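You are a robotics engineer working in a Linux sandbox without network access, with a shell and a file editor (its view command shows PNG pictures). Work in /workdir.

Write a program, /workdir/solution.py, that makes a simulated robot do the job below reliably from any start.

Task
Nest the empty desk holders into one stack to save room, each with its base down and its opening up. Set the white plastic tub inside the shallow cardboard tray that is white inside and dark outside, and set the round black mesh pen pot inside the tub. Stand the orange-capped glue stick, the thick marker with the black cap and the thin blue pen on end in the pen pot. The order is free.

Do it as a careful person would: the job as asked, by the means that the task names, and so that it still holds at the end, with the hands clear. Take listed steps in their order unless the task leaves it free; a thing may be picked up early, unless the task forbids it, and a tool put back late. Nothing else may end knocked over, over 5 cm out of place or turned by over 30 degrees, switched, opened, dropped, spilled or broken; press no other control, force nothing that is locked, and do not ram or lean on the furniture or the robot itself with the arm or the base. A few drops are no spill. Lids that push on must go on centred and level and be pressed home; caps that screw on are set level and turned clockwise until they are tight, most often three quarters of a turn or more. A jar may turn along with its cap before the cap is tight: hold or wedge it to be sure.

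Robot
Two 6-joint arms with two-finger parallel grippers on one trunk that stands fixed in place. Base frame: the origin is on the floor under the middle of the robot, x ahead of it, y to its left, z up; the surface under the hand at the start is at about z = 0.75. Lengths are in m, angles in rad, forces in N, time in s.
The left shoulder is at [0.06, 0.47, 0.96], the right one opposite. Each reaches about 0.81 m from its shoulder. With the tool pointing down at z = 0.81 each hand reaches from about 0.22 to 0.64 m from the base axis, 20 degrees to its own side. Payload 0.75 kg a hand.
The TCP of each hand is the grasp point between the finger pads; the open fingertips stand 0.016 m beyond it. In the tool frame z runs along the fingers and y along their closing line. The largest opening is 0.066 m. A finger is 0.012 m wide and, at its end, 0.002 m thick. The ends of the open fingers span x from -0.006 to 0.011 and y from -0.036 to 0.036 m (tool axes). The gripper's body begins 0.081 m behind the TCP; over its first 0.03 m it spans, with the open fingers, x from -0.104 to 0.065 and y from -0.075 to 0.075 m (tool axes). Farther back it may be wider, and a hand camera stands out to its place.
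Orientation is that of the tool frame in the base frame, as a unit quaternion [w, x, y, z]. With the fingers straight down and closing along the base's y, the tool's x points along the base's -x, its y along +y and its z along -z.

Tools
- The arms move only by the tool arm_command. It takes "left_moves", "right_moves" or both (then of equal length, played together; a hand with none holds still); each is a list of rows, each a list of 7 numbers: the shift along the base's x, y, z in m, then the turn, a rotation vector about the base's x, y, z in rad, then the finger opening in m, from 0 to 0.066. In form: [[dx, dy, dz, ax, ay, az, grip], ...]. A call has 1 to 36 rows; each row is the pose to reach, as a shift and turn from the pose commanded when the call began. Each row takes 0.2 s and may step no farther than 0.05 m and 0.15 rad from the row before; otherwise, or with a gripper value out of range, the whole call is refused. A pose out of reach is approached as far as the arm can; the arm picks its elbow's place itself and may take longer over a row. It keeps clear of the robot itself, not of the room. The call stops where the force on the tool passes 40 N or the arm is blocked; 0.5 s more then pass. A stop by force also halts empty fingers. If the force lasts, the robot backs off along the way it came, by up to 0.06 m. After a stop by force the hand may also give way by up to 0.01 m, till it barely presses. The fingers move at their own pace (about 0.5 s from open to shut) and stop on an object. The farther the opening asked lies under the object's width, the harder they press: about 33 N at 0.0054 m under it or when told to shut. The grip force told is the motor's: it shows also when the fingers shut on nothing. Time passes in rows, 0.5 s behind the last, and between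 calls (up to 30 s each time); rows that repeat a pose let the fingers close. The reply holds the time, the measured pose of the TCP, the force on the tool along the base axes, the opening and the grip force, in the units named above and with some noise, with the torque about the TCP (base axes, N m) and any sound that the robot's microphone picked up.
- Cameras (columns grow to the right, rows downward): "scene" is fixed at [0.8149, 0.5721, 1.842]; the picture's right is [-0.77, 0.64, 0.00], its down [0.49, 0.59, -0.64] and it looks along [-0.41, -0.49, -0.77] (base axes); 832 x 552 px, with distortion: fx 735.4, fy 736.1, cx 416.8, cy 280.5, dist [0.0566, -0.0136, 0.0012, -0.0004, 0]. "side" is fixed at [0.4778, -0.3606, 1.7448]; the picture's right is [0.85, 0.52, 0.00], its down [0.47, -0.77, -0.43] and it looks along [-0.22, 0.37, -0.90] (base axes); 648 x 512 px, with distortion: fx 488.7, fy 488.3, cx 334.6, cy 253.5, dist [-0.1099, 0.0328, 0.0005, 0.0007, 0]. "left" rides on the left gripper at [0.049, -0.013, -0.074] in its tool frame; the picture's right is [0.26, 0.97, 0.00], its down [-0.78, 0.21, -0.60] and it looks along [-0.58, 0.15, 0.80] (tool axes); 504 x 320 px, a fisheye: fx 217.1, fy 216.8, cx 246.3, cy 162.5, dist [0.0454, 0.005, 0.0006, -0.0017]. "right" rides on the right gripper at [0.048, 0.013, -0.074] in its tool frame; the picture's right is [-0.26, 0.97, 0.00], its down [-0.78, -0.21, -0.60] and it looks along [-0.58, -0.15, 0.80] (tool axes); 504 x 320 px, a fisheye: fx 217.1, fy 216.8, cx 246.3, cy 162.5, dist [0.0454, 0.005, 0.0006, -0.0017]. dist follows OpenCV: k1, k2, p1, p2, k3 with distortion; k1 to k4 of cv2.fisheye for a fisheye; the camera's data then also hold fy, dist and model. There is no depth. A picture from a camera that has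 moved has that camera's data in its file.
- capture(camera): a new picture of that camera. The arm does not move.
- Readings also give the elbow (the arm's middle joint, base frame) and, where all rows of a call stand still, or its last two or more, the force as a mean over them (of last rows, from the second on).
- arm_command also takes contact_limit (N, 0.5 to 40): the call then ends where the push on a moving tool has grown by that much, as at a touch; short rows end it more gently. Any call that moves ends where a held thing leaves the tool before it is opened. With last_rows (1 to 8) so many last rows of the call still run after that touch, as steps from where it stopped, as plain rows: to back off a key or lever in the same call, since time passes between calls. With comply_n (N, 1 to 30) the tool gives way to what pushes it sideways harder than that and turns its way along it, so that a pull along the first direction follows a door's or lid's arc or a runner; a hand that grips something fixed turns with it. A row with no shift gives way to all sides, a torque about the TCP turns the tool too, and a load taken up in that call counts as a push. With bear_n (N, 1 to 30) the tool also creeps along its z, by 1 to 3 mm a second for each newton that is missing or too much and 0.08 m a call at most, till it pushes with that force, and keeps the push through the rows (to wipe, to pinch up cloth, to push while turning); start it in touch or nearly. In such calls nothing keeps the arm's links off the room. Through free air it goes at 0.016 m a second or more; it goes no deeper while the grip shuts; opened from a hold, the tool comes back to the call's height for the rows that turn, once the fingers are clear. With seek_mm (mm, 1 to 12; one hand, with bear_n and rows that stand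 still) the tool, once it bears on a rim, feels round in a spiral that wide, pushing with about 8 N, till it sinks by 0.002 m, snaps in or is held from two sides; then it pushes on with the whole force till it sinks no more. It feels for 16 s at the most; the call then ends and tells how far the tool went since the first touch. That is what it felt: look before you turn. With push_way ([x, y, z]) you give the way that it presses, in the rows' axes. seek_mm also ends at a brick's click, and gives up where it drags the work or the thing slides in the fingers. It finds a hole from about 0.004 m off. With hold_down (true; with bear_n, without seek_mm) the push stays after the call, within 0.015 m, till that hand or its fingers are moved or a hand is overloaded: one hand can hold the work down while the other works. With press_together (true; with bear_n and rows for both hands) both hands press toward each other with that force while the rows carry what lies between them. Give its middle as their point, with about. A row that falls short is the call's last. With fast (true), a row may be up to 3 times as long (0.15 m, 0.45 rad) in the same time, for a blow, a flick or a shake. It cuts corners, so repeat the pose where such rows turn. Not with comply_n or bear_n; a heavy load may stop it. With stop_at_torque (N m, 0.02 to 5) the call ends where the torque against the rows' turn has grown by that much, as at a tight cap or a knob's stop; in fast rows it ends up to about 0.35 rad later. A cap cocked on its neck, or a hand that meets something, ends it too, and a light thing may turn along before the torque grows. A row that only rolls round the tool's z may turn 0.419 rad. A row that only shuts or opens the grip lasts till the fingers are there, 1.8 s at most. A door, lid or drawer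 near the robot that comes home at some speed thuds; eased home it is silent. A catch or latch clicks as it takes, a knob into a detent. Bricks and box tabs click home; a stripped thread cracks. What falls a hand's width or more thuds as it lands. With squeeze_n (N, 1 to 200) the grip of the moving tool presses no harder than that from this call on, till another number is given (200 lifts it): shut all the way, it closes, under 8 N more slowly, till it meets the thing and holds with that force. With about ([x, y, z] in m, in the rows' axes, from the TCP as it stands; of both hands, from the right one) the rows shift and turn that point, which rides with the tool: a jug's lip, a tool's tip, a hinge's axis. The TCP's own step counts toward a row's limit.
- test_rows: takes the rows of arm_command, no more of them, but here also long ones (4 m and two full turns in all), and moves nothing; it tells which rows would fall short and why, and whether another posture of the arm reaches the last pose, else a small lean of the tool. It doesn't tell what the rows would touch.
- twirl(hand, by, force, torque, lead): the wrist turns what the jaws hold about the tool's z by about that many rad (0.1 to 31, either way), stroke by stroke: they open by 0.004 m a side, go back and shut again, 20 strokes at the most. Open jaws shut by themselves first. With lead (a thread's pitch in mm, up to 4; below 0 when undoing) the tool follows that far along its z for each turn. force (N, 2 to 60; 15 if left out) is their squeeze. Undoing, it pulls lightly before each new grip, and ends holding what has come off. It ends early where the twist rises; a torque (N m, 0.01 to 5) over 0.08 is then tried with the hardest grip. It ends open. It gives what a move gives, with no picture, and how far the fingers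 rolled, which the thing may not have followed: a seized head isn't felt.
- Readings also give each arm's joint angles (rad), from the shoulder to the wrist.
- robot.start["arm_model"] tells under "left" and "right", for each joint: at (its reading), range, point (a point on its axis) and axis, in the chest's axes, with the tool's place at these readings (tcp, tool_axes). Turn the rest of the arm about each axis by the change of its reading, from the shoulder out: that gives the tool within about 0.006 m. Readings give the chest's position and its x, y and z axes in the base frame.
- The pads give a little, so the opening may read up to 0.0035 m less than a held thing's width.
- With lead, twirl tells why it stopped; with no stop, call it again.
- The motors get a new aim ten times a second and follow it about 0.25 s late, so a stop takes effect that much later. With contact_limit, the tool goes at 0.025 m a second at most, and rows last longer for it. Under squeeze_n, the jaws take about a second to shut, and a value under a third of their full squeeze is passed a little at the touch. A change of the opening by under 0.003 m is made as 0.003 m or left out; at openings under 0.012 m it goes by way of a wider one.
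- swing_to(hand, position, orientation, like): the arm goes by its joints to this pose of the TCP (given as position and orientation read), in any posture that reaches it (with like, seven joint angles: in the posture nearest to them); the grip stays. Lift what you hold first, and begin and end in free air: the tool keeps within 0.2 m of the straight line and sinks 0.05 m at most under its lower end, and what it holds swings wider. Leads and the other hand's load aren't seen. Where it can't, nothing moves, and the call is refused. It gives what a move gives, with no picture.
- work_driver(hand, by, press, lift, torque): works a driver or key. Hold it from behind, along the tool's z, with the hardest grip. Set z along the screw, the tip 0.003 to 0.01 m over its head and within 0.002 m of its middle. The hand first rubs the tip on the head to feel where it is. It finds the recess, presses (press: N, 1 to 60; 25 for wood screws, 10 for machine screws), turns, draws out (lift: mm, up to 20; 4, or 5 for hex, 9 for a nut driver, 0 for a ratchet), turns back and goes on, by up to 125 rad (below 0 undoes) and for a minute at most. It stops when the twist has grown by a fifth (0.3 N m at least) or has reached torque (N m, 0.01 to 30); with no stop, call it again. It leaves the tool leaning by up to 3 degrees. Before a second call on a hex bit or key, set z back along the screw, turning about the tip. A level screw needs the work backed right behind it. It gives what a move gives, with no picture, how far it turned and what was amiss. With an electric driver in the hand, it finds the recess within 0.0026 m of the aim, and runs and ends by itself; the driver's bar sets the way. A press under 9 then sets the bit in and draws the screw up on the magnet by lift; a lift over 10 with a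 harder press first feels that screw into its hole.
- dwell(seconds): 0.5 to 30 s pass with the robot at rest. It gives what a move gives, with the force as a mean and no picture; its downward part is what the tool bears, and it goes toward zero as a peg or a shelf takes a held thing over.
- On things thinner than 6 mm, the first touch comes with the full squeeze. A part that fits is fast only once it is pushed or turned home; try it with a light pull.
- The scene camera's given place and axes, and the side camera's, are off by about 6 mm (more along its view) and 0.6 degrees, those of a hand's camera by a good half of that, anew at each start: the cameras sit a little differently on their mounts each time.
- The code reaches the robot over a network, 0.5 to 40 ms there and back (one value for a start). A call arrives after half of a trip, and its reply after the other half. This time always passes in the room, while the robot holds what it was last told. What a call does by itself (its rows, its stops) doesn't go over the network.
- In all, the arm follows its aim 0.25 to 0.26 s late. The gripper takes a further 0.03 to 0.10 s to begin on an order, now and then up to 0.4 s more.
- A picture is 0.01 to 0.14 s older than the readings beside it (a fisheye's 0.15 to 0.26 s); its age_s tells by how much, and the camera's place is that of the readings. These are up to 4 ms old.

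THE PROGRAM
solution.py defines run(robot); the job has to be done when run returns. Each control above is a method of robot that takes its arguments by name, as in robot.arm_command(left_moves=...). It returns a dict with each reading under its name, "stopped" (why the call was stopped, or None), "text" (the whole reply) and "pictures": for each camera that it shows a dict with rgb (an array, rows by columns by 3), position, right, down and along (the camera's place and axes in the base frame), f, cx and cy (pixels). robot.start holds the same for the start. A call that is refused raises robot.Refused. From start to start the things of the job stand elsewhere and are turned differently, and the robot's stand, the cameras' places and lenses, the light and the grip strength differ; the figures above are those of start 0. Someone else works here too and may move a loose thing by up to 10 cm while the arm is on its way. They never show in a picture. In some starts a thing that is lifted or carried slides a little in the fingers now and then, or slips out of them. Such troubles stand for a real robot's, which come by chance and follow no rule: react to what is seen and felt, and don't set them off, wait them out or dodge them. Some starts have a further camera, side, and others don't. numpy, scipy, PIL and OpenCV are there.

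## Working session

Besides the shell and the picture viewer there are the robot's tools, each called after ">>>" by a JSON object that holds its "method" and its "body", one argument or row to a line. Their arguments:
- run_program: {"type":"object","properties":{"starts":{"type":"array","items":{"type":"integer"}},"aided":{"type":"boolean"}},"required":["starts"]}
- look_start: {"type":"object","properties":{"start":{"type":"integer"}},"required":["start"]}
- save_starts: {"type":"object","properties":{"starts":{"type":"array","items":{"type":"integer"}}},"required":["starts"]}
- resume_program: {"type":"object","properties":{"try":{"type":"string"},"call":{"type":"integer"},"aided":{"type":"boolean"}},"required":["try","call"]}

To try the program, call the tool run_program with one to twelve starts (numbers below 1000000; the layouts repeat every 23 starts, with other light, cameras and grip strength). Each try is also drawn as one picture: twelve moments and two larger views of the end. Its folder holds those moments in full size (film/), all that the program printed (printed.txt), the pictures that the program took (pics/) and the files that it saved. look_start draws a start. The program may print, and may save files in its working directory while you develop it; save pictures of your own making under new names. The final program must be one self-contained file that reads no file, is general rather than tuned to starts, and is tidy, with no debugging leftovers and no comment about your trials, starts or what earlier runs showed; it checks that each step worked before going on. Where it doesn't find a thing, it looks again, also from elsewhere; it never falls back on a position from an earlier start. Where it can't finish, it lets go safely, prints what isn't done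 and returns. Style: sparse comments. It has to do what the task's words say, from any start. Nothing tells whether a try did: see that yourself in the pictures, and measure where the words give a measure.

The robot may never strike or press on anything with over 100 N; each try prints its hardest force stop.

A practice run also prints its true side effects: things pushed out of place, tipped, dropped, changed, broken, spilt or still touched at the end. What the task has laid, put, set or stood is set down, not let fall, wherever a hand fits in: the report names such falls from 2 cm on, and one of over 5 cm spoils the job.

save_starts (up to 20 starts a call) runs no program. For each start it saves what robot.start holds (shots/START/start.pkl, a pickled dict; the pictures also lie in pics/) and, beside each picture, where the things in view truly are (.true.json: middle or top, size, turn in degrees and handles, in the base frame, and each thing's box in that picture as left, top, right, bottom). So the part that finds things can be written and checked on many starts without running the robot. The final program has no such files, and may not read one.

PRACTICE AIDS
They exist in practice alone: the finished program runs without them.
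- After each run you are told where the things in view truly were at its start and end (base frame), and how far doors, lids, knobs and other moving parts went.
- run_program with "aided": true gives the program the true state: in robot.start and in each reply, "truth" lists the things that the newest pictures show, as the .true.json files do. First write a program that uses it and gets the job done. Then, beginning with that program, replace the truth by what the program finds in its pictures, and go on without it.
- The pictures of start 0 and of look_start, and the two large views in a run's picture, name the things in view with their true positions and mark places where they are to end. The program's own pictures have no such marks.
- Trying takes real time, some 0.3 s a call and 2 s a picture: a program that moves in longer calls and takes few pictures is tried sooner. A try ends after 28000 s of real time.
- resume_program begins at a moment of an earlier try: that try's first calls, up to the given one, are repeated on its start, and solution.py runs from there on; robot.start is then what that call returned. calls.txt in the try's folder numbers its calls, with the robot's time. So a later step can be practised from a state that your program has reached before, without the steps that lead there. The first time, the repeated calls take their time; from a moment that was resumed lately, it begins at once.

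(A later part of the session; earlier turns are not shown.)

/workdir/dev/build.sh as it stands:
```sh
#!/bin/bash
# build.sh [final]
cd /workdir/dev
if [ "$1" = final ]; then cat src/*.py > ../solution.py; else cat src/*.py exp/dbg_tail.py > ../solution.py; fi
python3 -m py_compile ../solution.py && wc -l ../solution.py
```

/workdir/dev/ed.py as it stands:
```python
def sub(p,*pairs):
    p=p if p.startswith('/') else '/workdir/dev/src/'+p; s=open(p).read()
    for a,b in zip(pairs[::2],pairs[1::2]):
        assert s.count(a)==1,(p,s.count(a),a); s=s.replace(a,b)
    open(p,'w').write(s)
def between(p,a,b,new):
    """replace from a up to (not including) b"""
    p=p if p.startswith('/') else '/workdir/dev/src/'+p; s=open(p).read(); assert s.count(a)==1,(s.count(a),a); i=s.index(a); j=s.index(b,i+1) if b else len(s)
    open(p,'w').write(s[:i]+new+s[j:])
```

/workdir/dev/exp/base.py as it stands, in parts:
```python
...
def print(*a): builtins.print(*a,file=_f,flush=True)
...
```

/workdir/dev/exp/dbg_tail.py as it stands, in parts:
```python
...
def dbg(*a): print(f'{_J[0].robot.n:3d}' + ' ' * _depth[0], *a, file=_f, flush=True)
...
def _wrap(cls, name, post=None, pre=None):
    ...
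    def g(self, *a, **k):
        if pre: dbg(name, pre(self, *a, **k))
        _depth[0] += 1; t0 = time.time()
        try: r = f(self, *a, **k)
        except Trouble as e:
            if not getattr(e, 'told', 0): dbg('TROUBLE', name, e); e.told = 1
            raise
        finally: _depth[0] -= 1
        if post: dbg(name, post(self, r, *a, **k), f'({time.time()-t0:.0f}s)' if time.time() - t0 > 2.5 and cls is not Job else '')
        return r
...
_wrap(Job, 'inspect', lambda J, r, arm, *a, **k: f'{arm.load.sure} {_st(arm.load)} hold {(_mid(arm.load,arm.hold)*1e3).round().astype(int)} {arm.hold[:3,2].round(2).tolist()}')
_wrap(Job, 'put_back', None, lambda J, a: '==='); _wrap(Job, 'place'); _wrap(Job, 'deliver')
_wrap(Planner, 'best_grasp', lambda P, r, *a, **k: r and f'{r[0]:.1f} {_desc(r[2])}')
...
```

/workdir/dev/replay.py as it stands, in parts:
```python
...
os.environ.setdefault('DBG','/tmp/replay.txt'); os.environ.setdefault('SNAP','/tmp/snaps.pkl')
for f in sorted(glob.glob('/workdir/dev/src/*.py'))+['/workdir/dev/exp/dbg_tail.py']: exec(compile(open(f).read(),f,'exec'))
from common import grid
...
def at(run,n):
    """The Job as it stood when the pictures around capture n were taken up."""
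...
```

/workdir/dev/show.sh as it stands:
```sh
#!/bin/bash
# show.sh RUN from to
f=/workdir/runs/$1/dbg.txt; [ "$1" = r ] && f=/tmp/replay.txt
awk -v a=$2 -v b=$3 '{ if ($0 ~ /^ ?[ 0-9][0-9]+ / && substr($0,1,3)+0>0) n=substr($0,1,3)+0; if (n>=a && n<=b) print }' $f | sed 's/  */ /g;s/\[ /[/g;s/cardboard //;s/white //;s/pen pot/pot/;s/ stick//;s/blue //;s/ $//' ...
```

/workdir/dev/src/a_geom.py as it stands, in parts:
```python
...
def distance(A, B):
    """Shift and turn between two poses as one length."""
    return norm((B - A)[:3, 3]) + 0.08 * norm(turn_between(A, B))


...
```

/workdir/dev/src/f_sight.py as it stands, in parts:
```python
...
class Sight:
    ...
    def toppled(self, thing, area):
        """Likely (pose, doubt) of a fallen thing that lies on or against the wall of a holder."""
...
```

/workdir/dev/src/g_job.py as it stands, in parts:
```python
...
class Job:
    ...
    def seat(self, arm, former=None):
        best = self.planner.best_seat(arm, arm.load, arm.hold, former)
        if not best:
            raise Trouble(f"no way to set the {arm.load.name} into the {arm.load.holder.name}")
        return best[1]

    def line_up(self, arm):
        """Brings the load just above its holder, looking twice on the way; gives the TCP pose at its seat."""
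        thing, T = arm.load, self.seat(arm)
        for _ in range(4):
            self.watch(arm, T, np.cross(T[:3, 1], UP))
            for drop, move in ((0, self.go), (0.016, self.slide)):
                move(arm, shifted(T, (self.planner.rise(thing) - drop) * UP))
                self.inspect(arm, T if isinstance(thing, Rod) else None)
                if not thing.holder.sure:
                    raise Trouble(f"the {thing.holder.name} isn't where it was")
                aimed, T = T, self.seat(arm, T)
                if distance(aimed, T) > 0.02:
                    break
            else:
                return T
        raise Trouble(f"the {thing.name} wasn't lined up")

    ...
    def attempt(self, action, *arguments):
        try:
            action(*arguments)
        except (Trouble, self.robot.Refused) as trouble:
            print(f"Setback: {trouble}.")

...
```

>>> {"method": "run_program", "body": {
  "starts": [92,94,95,96,97,98,99,100],
  "aided": true
}}

```text
start 92: the program ran to its end; ended at 499 s after 244 calls; force stops 0; side effects: none; picture: runs/016_start92/film.png
truly, at the start (base frame, m): white tub middle [0.324, -0.37, 0.8], turned -12.0 degrees; cardboard tray top [0.422, -0.092, 0.751], turned -95.0 degrees; pen pot middle [0.291, 0.262, 0.799], turned -107.0 degrees; white tub top [0.324, -0.37, 0.753], turned -12.0 degrees; glue stick middle [0.397, 0.234, 0.798], turned 26.0 degrees; pen pot top [0.291, 0.262, 0.754], turned -107.0 degrees; marker pen middle [0.56, 0.099, 0.759], turned -18.0 degrees; pen middle [0.383, 0.131, 0.755], turned -55.0 degrees; cardboard tray middle [0.413, -0.089, 0.773], turned -95.0 degrees; rubber stamp middle [0.489, 0.304, 0.789], turned -105.0 degrees; loose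 job slip middle [0.31, 0.382, 0.751], its own corners [[0.28, 0.439, 0.75], [0.267, 0.335, 0.75], [0.341, 0.326, 0.75], [0.353, 0.43, 0.75]], 100% lying open; slip pad middle [0.601, 0.194, 0.754], turned -90.0 degrees; ink pad middle [0.468, 0.415, 0.757], turned -93.0 degrees; eraser middle [0.755, -0.19, 0.756], turned 175.0 degrees; paper scrap middle [0.368, -0.521, 0.752], turned 174.0 degrees; ink pad lid middle [0.543, 0.411, 0.755], turned to 178.0 degrees (shut 0.0, open 178.0)
truly, at the end (base frame, m): white tub middle [0.378, -0.057, 0.802], turned -5.0 degrees; cardboard tray top [0.422, -0.092, 0.751], turned -95.0 degrees; pen pot middle [0.341, -0.051, 0.804], turned -169.0 degrees; glue stick middle [0.346, -0.063, 0.807], turned 40.0 degrees; pen pot top [0.341, -0.051, 0.759], turned -169.0 degrees; marker pen middle [0.323, -0.046, 0.826], turned -128.0 degrees; pen middle [0.344, -0.024, 0.829], turned -88.0 degrees; paper scrap middle [0.344, -0.565, 0.752], turned 155.0 degrees; paper scrap middle [0.368, -0.521, 0.752], turned 174.0 degrees; paper scrap middle [0.368, -0.56, 0.753], turned -176.0 degrees; paper scrap middle [0.362, -0.582, 0.751], turned -135.0 degrees; loose job slip middle [0.31, 0.382, 0.751], its own corners [[0.28, 0.439, 0.75], [0.267, 0.335, 0.75], [0.341, 0.326, 0.75], [0.353, 0.43, 0.75]], 100% lying open; ink pad middle [0.468, 0.415, 0.757], turned -93.0 degrees; stapler arm middle [0.523, -0.671, 0.79], turned to -0.0 degrees (shut 0.0, open 5.0); staple magazine middle [0.524, -0.656, 0.774], slid to 0.0 (shut 0.0, open 0.06); staple carrier middle [0.523, -0.672, 0.778], turned to -0.0 degrees (shut 0.0, open 10.0)
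truly, parts that move: ink pad lid turns from 0 (shut) to 178 (open) degrees: 178 at the start, 178 to 178 on the way, 178 at the end; stapler arm turns from 0 (shut) to 5 (open) degrees: -0 at the start, -0 to -0 on the way, -0 at the end; staple magazine slides from 0 (shut) to 60 (open) mm: 0 at the start, 0 to 0 on the way, 0 at the end; staple carrier turns from 0 (shut) to 10 (open) degrees: -0 at the start, -0 to -0 on the way, -0 at the end; punch lever turns from 0 (shut) to 17 (open) degrees: -0 at the start, -0 to -0 on the way, -0 at the end; punch pins slides from 0 (shut) to 9 (open) mm: -0 at the start, -0 to -0 on the way, -0 at the end

start 94: the program ran to its end; ended at 525 s after 248 calls; force stops 0; side effects: none; picture: runs/016_start94/film.png
truly, at the start (base frame, m): white tub middle [0.406, -0.205, 0.8], turned 9.0 degrees; cardboard tray top [0.47, 0.053, 0.751], turned -83.0 degrees; pen pot middle [0.272, 0.239, 0.799], turned -36.0 degrees; white tub top [0.406, -0.205, 0.753], turned 9.0 degrees; glue stick middle [0.496, 0.313, 0.798], turned 89.0 degrees; pen pot top [0.272, 0.239, 0.754], turned -36.0 degrees; marker pen middle [0.534, 0.25, 0.759], turned -154.0 degrees; pen middle [0.403, 0.365, 0.755], turned 27.0 degrees; rubber stamp middle [0.459, 0.455, 0.789], turned -93.0 degrees; cardboard tray middle [0.461, 0.055, 0.773], turned -83.0 degrees; slip pad middle [0.589, 0.369, 0.754], turned -78.0 degrees; ink pad middle [0.416, 0.56, 0.757], turned -81.0 degrees; loose job slip middle [0.266, 0.506, 0.751], its own corners [[0.225, 0.555, 0.75], [0.234, 0.451, 0.75], [0.307, 0.457, 0.75], [0.299, 0.561, 0.75]], 100% lying open; ink pad lid middle [0.49, 0.571, 0.755], turned to 178.0 degrees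 (shut 0.0, open 178.0); loose order slip middle [0.576, 0.527, 0.75], its own corners [[0.532, 0.574, 0.75], [0.546, 0.47, 0.75], [0.62, 0.48, 0.75], [0.606, 0.584, 0.75]], 100% lying open
truly, at the end (base frame, m): white tub middle [0.424, 0.021, 0.802], turned 6.0 degrees; pen pot middle [0.388, 0.015, 0.804], turned 8.0 degrees; white tub top [0.424, 0.021, 0.754], turned 6.0 degrees; glue stick middle [0.4, 0.012, 0.807], turned 65.0 degrees; pen pot top [0.388, 0.015, 0.759], turned 8.0 degrees; marker pen middle [0.37, 0.012, 0.826], turned -113.0 degrees; pen middle [0.385, 0.043, 0.829], turned -98.0 degrees; loose job slip middle [0.266, 0.506, 0.751], its own corners [[0.225, 0.555, 0.75], [0.234, 0.451, 0.75], [0.307, 0.457, 0.75], [0.299, 0.561, 0.75]], 100% lying open; ink pad middle [0.416, 0.56, 0.757], turned -81.0 degrees; rubber stamp middle [0.459, 0.455, 0.789], turned -93.0 degrees; ink pad lid middle [0.49, 0.571, 0.755], turned to 178.0 degrees (shut 0.0, open 178.0); paper scrap middle [0.486, -0.416, 0.752], turned 167.0 degrees; paper scrap middle [0.507, -0.429, 0.751], turned -124.0 degrees; paper scrap middle [0.509, -0.406, 0.753], turned -164.0 degrees; paper scrap middle [0.5, -0.368, 0.752], turned -174.0 degrees; loose order slip middle [0.576, 0.527, 0.75], its own corners [[0.532, 0.574, 0.75], [0.546, 0.47, 0.75], [0.62, 0.48, 0.75], [0.606, 0.584, 0.75]], 100% lying open
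truly, parts that move: ink pad lid turns from 0 (shut) to 178 (open) degrees: 178 at the start, 178 to 178 on the way, 178 at the end; staple magazine slides from 0 (shut) to 60 (open) mm: 0 at the start, 0 to 0 on the way, 0 at the end; stapler arm turns from 0 (shut) to 5 (open) degrees: -0 at the start, -0 to -0 on the way, -0 at the end; staple carrier turns from 0 (shut) to 10 (open) degrees: -0 at the start, -0 to -0 on the way, -0 at the end; punch lever turns from 0 (shut) to 17 (open) degrees: -0 at the start, -0 to -0 on the way, -0 at the end; punch pins slides from 0 (shut) to 9 (open) mm: -0 at the start, -0 to -0 on the way, -0 at the end

start 95: the program ran to its end; ended at 515 s after 244 calls; force stops 0; side effects: none; picture: runs/016_start95/film.png
truly, at the start (base frame, m): white tub middle [0.357, -0.268, 0.8], turned 176.0 degrees; cardboard tray top [0.459, -0.001, 0.751], turned -90.0 degrees; pen pot middle [0.272, 0.334, 0.799], turned -174.0 degrees; white tub top [0.357, -0.268, 0.753], turned 176.0 degrees; glue stick middle [0.559, 0.173, 0.798], turned 4.0 degrees; pen pot top [0.272, 0.334, 0.754], turned -174.0 degrees; marker pen middle [0.524, 0.274, 0.759], turned 76.0 degrees; pen middle [0.404, 0.325, 0.755], turned -140.0 degrees; rubber stamp middle [0.497, 0.399, 0.789], turned -100.0 degrees; cardboard tray middle [0.451, 0.002, 0.773], turned -90.0 degrees; loose job slip middle [0.313, 0.451, 0.751], its own corners [[0.278, 0.505, 0.75], [0.274, 0.4, 0.75], [0.347, 0.397, 0.75], [0.352, 0.502, 0.75]], 100% lying open; ink pad middle [0.468, 0.508, 0.757], turned -88.0 degrees; slip pad middle [0.617, 0.298, 0.754], turned -85.0 degrees; ink pad lid middle [0.542, 0.51, 0.755], turned to 178.0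 degrees (shut 0.0, open 178.0); loose order slip middle [0.623, 0.434, 0.75], its own corners [[0.585, 0.486, 0.75], [0.586, 0.381, 0.75], [0.66, 0.382, 0.75], [0.659, 0.487, 0.75]], 100% lying open
truly, at the end (base frame, m): white tub middle [0.43, 0.005, 0.802], turned 180.0 degrees; cardboard tray top [0.459, -0.001, 0.751], turned -90.0 degrees; pen pot middle [0.393, 0.007, 0.804], turned -143.0 degrees; white tub top [0.43, 0.005, 0.754], turned 180.0 degrees; glue stick middle [0.399, -0.005, 0.807], turned -28.0 degrees; pen pot top [0.393, 0.007, 0.759], turned -143.0 degrees; marker pen middle [0.402, 0.025, 0.826], turned -104.0 degrees; pen middle [0.4, 0.011, 0.818], turned -3.0 degrees; loose job slip middle [0.313, 0.451, 0.751], its own corners [[0.278, 0.505, 0.75], [0.274, 0.4, 0.75], [0.347, 0.397, 0.75], [0.352, 0.502, 0.75]], 100% lying open; paper scrap middle [0.417, -0.491, 0.752], turned 160.0 degrees; paper scrap middle [0.437, -0.506, 0.751], turned -131.0 degrees; paper scrap middle [0.441, -0.484, 0.753], turned -171.0 degrees; ink pad middle [0.468, 0.508, 0.757], turned -88.0 degrees; paper scrap middle [0.438, -0.445, 0.752], turned 178.0 degrees; rubber stamp middle [0.497, 0.399, 0.789], turned -100.0 degrees; ink pad lid middle [0.542, 0.51, 0.755], turned to 178.0 degrees (shut 0.0, open 178.0)
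truly, parts that move: ink pad lid turns from 0 (shut) to 178 (open) degrees: 178 at the start, 178 to 178 on the way, 178 at the end; stapler arm turns from 0 (shut) to 5 (open) degrees: -0 at the start, -0 to -0 on the way, -0 at the end; staple carrier turns from 0 (shut) to 10 (open) degrees: -0 at the start, -0 to -0 on the way, -0 at the end; staple magazine slides from 0 (shut) to 60 (open) mm: 0 at the start, 0 to 0 on the way, 0 at the end; punch lever turns from 0 (shut) to 17 (open) degrees: -0 at the start, -0 to -0 on the way, -0 at the end; punch pins slides from 0 (shut) to 9 (open) mm: -0 at the start, -0 to -0 on the way, -0 at the end

start 96: the program ran to its end; ended at 634 s after 290 calls; force stops 0; side effects: none; picture: runs/016_start96/film.png
truly, at the start (base frame, m): white tub middle [0.501, -0.282, 0.8], turned -176.0 degrees; cardboard tray top [0.439, -0.007, 0.751], turned -93.0 degrees; pen pot middle [0.251, 0.3, 0.799], turned -60.0 degrees; white tub top [0.501, -0.282, 0.753], turned -176.0 degrees; glue stick middle [0.392, 0.233, 0.798], turned -90.0 degrees; pen pot top [0.251, 0.3, 0.754], turned -60.0 degrees; marker pen middle [0.586, 0.169, 0.759], turned 163.0 degrees; pen middle [0.422, 0.359, 0.755], turned 78.0 degrees; cardboard tray middle [0.431, -0.003, 0.773], turned -93.0 degrees; rubber stamp middle [0.496, 0.391, 0.789], turned -103.0 degrees; loose job slip middle [0.315, 0.455, 0.751], its own corners [[0.283, 0.511, 0.75], [0.273, 0.406, 0.75], [0.347, 0.4, 0.75], [0.356, 0.504, 0.75]], 100% lying open; slip pad middle [0.611, 0.284, 0.754], turned -88.0 degrees; ink pad middle [0.472, 0.501, 0.757], turned -91.0 degrees; paper scrap middle [0.396, -0.446, 0.752], turned 176.0 degrees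; loose order slip middle [0.623, 0.423, 0.75], its own corners [[0.588, 0.477, 0.75], [0.584, 0.372, 0.75], [0.658, 0.369, 0.75], [0.662, 0.474, 0.75]], 100% lying open; ink pad lid middle [0.547, 0.5, 0.755], turned to 178.0 degrees (shut 0.0, open 178.0)
truly, at the end (base frame, m): white tub middle [0.429, 0.0, 0.802], turned 177.0 degrees; cardboard tray top [0.439, -0.007, 0.751], turned -93.0 degrees; pen pot middle [0.389, 0.006, 0.804], turned -26.0 degrees; white tub top [0.429, 0.0, 0.754], turned 177.0 degrees; glue stick middle [0.402, -0.001, 0.807], turned -122.0 degrees; pen pot top [0.389, 0.006, 0.759], turned -26.0 degrees; marker pen middle [0.378, 0.022, 0.826], turned -112.0 degrees; pen middle [0.384, -0.01, 0.829], turned 28.0 degrees; paper scrap middle [0.373, -0.491, 0.752], turned 157.0 degrees; loose job slip middle [0.315, 0.455, 0.751], its own corners [[0.283, 0.511, 0.75], [0.273, 0.406, 0.75], [0.347, 0.4, 0.75], [0.356, 0.504, 0.75]], 100% lying open; paper scrap middle [0.391, -0.507, 0.751], turned -133.0 degrees; paper scrap middle [0.397, -0.485, 0.753], turned -174.0 degrees; paper scrap middle [0.396, -0.446, 0.752], turned 176.0 degrees; ink pad middle [0.472, 0.501, 0.757], turned -91.0 degrees; rubber stamp middle [0.496, 0.391, 0.789], turned -103.0 degrees; stapler arm middle [0.554, -0.593, 0.79], turned to -0.0 degrees (shut 0.0, open 5.0)
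truly, parts that move: ink pad lid turns from 0 (shut) to 178 (open) degrees: 178 at the start, 178 to 178 on the way, 178 at the end; stapler arm turns from 0 (shut) to 5 (open) degrees: -0 at the start, -0 to -0 on the way, -0 at the end; staple magazine slides from 0 (shut) to 60 (open) mm: 0 at the start, 0 to 0 on the way, 0 at the end; staple carrier turns from 0 (shut) to 10 (open) degrees: -0 at the start, -0 to -0 on the way, -0 at the end; punch lever turns from 0 (shut) to 17 (open) degrees: -0 at the start, -0 to -0 on the way, -0 at the end; punch pins slides from 0 (shut) to 9 (open) mm: -0 at the start, -0 to -0 on the way, -0 at the end
Setback: the blue pen isn't where it was.

start 97: the program ran to its end; ended at 550 s after 258 calls; force stops 0; side effects: none; picture: runs/016_start97/film.png
truly, at the start (base frame, m): white tub middle [0.486, -0.205, 0.8], turned -174.0 degrees; cardboard tray top [0.496, -0.003, 0.751], turned -84.0 degrees; pen pot middle [0.223, 0.237, 0.799], turned -62.0 degrees; white tub top [0.486, -0.205, 0.753], turned -174.0 degrees; glue stick middle [0.339, 0.153, 0.798], turned -70.0 degrees; pen pot top [0.223, 0.237, 0.754], turned -62.0 degrees; marker pen middle [0.609, 0.216, 0.759], turned -170.0 degrees; pen middle [0.353, 0.278, 0.755], turned 116.0 degrees; rubber stamp middle [0.49, 0.398, 0.789], turned -94.0 degrees; cardboard tray middle [0.487, -0.002, 0.773], turned -84.0 degrees; slip pad middle [0.62, 0.311, 0.754], turned -79.0 degrees; ink pad middle [0.449, 0.503, 0.757], turned -82.0 degrees; loose job slip middle [0.297, 0.464, 0.751], its own corners [[0.257, 0.514, 0.75], [0.264, 0.409, 0.75], [0.337, 0.414, 0.75], [0.33, 0.519, 0.75]], 100% lying open; ink pad lid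 middle [0.522, 0.514, 0.755], turned to 178.0 degrees (shut 0.0, open 178.0); loose order slip middle [0.607, 0.48, 0.75], its own corners [[0.564, 0.528, 0.75], [0.576, 0.424, 0.75], [0.65, 0.433, 0.75], [0.637, 0.537, 0.75]], 100% lying open
truly, at the end (base frame, m): white tub middle [0.449, -0.002, 0.802], turned -175.0 degrees; cardboard tray top [0.496, -0.003, 0.751], turned -84.0 degrees; pen pot middle [0.411, -0.002, 0.804], turned -26.0 degrees; white tub top [0.449, -0.002, 0.754], turned -175.0 degrees; glue stick middle [0.419, -0.013, 0.807], turned -48.0 degrees; pen pot top [0.411, -0.002, 0.759], turned -26.0 degrees; marker pen middle [0.392, -0.01, 0.827], turned -85.0 degrees; pen middle [0.395, 0.008, 0.819], turned -144.0 degrees; loose job slip middle [0.297, 0.464, 0.751], its own corners [[0.257, 0.514, 0.75], [0.264, 0.409, 0.75], [0.337, 0.414, 0.75], [0.33, 0.519, 0.75]], 100% lying open; ink pad middle [0.449, 0.503, 0.757], turned -82.0 degrees; rubber stamp middle [0.49, 0.398, 0.789], turned -94.0 degrees; paper scrap middle [0.504, -0.461, 0.752], turned 166.0 degrees; ink pad lid middle [0.522, 0.514, 0.755], turned to 178.0 degrees (shut 0.0, open 178.0); paper scrap middle [0.525, -0.475, 0.751], turned -124.0 degrees; paper scrap middle [0.527, -0.452, 0.753], turned -165.0 degrees; paper scrap middle [0.519, -0.413, 0.752], turned -175.0 degrees
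truly, parts that move: ink pad lid turns from 0 (shut) to 178 (open) degrees: 178 at the start, 178 to 178 on the way, 178 at the end; staple magazine slides from 0 (shut) to 60 (open) mm: 0 at the start, 0 to 0 on the way, 0 at the end; stapler arm turns from 0 (shut) to 5 (open) degrees: -0 at the start, -0 to -0 on the way, -0 at the end; staple carrier turns from 0 (shut) to 10 (open) degrees: -0 at the start, -0 to -0 on the way, -0 at the end; punch lever turns from 0 (shut) to 17 (open) degrees: -0 at the start, -0 to -0 on the way, -0 at the end; punch pins slides from 0 (shut) to 9 (open) mm: -0 at the start, -0 to -0 on the way, -0 at the end
Setback: the marker isn't where it was.

start 98: the program ran to its end; ended at 598 s after 272 calls; force stops 0; side effects: none; picture: runs/016_start98/film.png
truly, at the start (base frame, m): white tub middle [0.462, -0.169, 0.8], turned -177.0 degrees; cardboard tray top [0.48, 0.033, 0.751], turned -87.0 degrees; pen pot middle [0.281, 0.237, 0.799], turned -124.0 degrees; white tub top [0.462, -0.169, 0.753], turned -177.0 degrees; glue stick middle [0.515, 0.273, 0.798], turned 84.0 degrees; pen pot top [0.281, 0.237, 0.754], turned -124.0 degrees; marker pen middle [0.53, 0.214, 0.759], turned 21.0 degrees; pen middle [0.392, 0.377, 0.755], turned -5.0 degrees; rubber stamp middle [0.493, 0.434, 0.789], turned -97.0 degrees; paper scrap middle [0.489, -0.46, 0.751], turned -127.0 degrees; paper scrap middle [0.469, -0.446, 0.752], turned 163.0 degrees; third printed page middle [0.367, -0.845, 0.75], its own corners [[0.466, -0.662, 0.75], [0.25, -0.673, 0.75], [0.268, -1.028, 0.754], [0.483, -1.018, 0.752]], 100% lying open; second printed page middle [0.369, -0.847, 0.751], its own corners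 [[0.47, -0.665, 0.75], [0.254, -0.673, 0.75], [0.268, -1.029, 0.754], [0.484, -1.021, 0.752]], 100% lying open; first printed page middle [0.368, -0.848, 0.751], its own corners [[0.468, -0.666, 0.751], [0.253, -0.675, 0.751], [0.268, -1.03, 0.755], [0.484, -1.021, 0.753]], 100% lying open; paper scrap middle [0.492, -0.437, 0.753], turned -168.0 degrees; loose job slip middle [0.304, 0.488, 0.751], its own corners [[0.266, 0.539, 0.75], [0.269, 0.434, 0.75], [0.342, 0.436, 0.75], [0.34, 0.541, 0.75]], 100% lying open
truly, at the end (base frame, m): white tub middle [0.433, 0.006, 0.802], turned -178.0 degrees; cardboard tray top [0.48, 0.033, 0.751], turned -87.0 degrees; pen pot middle [0.395, 0.002, 0.804], turned -105.0 degrees; white tub top [0.433, 0.006, 0.754], turned -178.0 degrees; glue stick middle [0.396, -0.009, 0.807], turned 19.0 degrees; pen pot top [0.395, 0.002, 0.759], turned -105.0 degrees; marker pen middle [0.38, 0.017, 0.826], turned -59.0 degrees; pen middle [0.415, -0.006, 0.821], turned 79.0 degrees; loose job slip middle [0.304, 0.488, 0.751], its own corners [[0.266, 0.539, 0.75], [0.269, 0.434, 0.75], [0.342, 0.436, 0.75], [0.34, 0.541, 0.75]], 100% lying open; ink pad middle [0.457, 0.541, 0.757], turned -85.0 degrees; rubber stamp middle [0.493, 0.434, 0.789], turned -97.0 degrees; paper scrap middle [0.469, -0.446, 0.752], turned 163.0 degrees; paper scrap middle [0.489, -0.46, 0.751], turned -127.0 degrees; paper scrap middle [0.492, -0.437, 0.753], turned -168.0 degrees; paper scrap middle [0.486, -0.399, 0.752], turned -178.0 degrees; ink pad lid middle [0.53, 0.548, 0.755], turned to 178.0 degrees (shut 0.0, open 178.0)
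truly, parts that move: stapler arm turns from 0 (shut) to 5 (open) degrees: -0 at the start, -0 to -0 on the way, -0 at the end; ink pad lid turns from 0 (shut) to 178 (open) degrees: 178 at the start, 178 to 178 on the way, 178 at the end; staple magazine slides from 0 (shut) to 60 (open) mm: 0 at the start, 0 to 0 on the way, 0 at the end; punch lever turns from 0 (shut) to 17 (open) degrees: -0 at the start, -0 to -0 on the way, -0 at the end; punch pins slides from 0 (shut) to 9 (open) mm: -0 at the start, -0 to -0 on the way, -0 at the end

start 99: the program ran to its end; ended at 521 s after 248 calls; force stops 0; side effects: none; picture: runs/016_start99/film.png
truly, at the start (base frame, m): white tub middle [0.392, -0.231, 0.8], turned 179.0 degrees; cardboard tray top [0.426, -0.031, 0.751], turned -91.0 degrees; pen pot middle [0.356, 0.249, 0.799], turned -8.0 degrees; white tub top [0.392, -0.231, 0.753], turned 179.0 degrees; glue stick middle [0.485, 0.279, 0.798], turned -54.0 degrees; pen pot top [0.356, 0.249, 0.754], turned -8.0 degrees; marker pen middle [0.574, 0.131, 0.759], turned -7.0 degrees; pen middle [0.432, 0.259, 0.755], turned -91.0 degrees; cardboard tray middle [0.418, -0.028, 0.773], turned -91.0 degrees; rubber stamp middle [0.469, 0.368, 0.789], turned -101.0 degrees; loose job slip middle [0.285, 0.422, 0.751], its own corners [[0.251, 0.476, 0.75], [0.245, 0.371, 0.75], [0.319, 0.367, 0.75], [0.325, 0.472, 0.75]], 100% lying open; slip pad middle [0.587, 0.266, 0.754], turned -86.0 degrees; ink pad middle [0.441, 0.477, 0.757], turned -89.0 degrees; loose order slip middle [0.595, 0.4, 0.75], its own corners [[0.558, 0.453, 0.75], [0.558, 0.348, 0.75], [0.631, 0.348, 0.75], [0.632, 0.453, 0.75]], 100% lying open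; ink pad lid middle [0.515, 0.479, 0.755], turned to 178.0 degrees (shut 0.0, open 178.0)
truly, at the end (base frame, m): white tub middle [0.397, -0.025, 0.802], turned 179.0 degrees; cardboard tray top [0.426, -0.031, 0.751], turned -91.0 degrees; pen pot middle [0.357, -0.026, 0.804], turned -46.0 degrees; glue stick middle [0.36, -0.038, 0.807], turned -102.0 degrees; pen pot top [0.357, -0.026, 0.759], turned -46.0 degrees; marker pen middle [0.339, -0.016, 0.827], turned -73.0 degrees; pen middle [0.348, -0.024, 0.817], turned -149.0 degrees; paper scrap middle [0.378, -0.521, 0.752], turned 159.0 degrees; paper scrap middle [0.402, -0.515, 0.753], turned -172.0 degrees; paper scrap middle [0.397, -0.537, 0.751], turned -131.0 degrees; paper scrap middle [0.399, -0.476, 0.752], turned 178.0 degrees; loose job slip middle [0.285, 0.422, 0.751], its own corners [[0.251, 0.476, 0.75], [0.245, 0.371, 0.75], [0.319, 0.367, 0.75], [0.325, 0.472, 0.75]], 100% lying open; ink pad middle [0.441, 0.477, 0.757], turned -89.0 degrees; rubber stamp middle [0.469, 0.368, 0.789], turned -101.0 degrees; stapler arm middle [0.563, -0.617, 0.79], turned to -0.0 degrees (shut 0.0, open 5.0); ink pad lid middle [0.515, 0.479, 0.755], turned to 178.0 degrees (shut 0.0, open 178.0)
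truly, parts that move: ink pad lid turns from 0 (shut) to 178 (open) degrees: 178 at the start, 178 to 178 on the way, 178 at the end; stapler arm turns from 0 (shut) to 5 (open) degrees: -0 at the start, -0 to -0 on the way, -0 at the end; staple magazine slides from 0 (shut) to 60 (open) mm: 0 at the start, 0 to 0 on the way, 0 at the end; punch lever turns from 0 (shut) to 17 (open) degrees: -0 at the start, -0 to -0 on the way, -0 at the end; punch pins slides from 0 (shut) to 9 (open) mm: -0 at the start, -0 to -0 on the way, -0 at the end

start 100: the program ran to its end; ended at 593 s after 273 calls; force stops 0; side effects: none; picture: runs/016_start100/film.png
truly, at the start (base frame, m): white tub middle [0.388, -0.231, 0.8], turned 178.0 degrees; cardboard tray top [0.425, -0.032, 0.751], turned -92.0 degrees; pen pot middle [0.305, 0.272, 0.799], turned -58.0 degrees; white tub top [0.388, -0.231, 0.753], turned 178.0 degrees; glue stick middle [0.52, 0.259, 0.798], turned 81.0 degrees; pen pot top [0.305, 0.272, 0.754], turned -58.0 degrees; marker pen middle [0.52, 0.146, 0.759], turned 19.0 degrees; pen middle [0.424, 0.321, 0.755], turned 94.0 degrees; cardboard tray middle [0.417, -0.029, 0.773], turned -92.0 degrees; rubber stamp middle [0.475, 0.366, 0.789], turned -102.0 degrees; ink pad middle [0.449, 0.476, 0.757], turned -90.0 degrees; loose job slip middle [0.293, 0.462, 0.751], its own corners [[0.26, 0.517, 0.75], [0.253, 0.413, 0.75], [0.327, 0.407, 0.75], [0.334, 0.512, 0.75]], 100% lying open; slip pad middle [0.591, 0.262, 0.754], turned -87.0 degrees; ink pad lid middle [0.523, 0.476, 0.755], turned to 178.0 degrees (shut 0.0, open 178.0); loose order slip middle [0.603, 0.436, 0.75], its own corners [[0.567, 0.489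, 0.75], [0.565, 0.384, 0.75], [0.639, 0.382, 0.75], [0.641, 0.487, 0.75]], 100% lying open; paper scrap middle [0.392, -0.437, 0.752], turned 177.0 degrees
truly, at the end (base frame, m): white tub middle [0.397, -0.025, 0.802], turned 178.0 degrees; cardboard tray top [0.425, -0.032, 0.751], turned -92.0 degrees; pen pot middle [0.358, -0.025, 0.804], turned -107.0 degrees; white tub top [0.397, -0.025, 0.754], turned 178.0 degrees; glue stick middle [0.36, -0.033, 0.807], turned 13.0 degrees; pen pot top [0.358, -0.025, 0.759], turned -107.0 degrees; marker pen middle [0.34, -0.026, 0.824], turned 58.0 degrees; pen middle [0.361, -0.014, 0.819], turned -35.0 degrees; paper scrap middle [0.37, -0.482, 0.752], turned 158.0 degrees; paper scrap middle [0.389, -0.499, 0.751], turned -132.0 degrees; loose job slip middle [0.293, 0.462, 0.751], its own corners [[0.26, 0.517, 0.75], [0.253, 0.413, 0.75], [0.327, 0.407, 0.75], [0.334, 0.512, 0.75]], 100% lying open; paper scrap middle [0.394, -0.476, 0.753], turned -173.0 degrees; paper scrap middle [0.392, -0.437, 0.752], turned 177.0 degrees; ink pad middle [0.449, 0.476, 0.757], turned -90.0 degrees; rubber stamp middle [0.475, 0.366, 0.789], turned -102.0 degrees; stapler arm middle [0.553, -0.581, 0.79], turned to -0.0 degrees (shut 0.0, open 5.0)
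truly, parts that move: ink pad lid turns from 0 (shut) to 178 (open) degrees: 178 at the start, 178 to 178 on the way, 178 at the end; stapler arm turns from 0 (shut) to 5 (open) degrees: -0 at the start, -0 to -0 on the way, -0 at the end; staple magazine slides from 0 (shut) to 60 (open) mm: 0 at the start, 0 to 0 on the way, 0 at the end; staple carrier turns from 0 (shut) to 10 (open) degrees: -0 at the start, -0 to -0 on the way, -0 at the end; punch lever turns from 0 (shut) to 17 (open) degrees: -0 at the start, -0 to -0 on the way, -0 at the end
```

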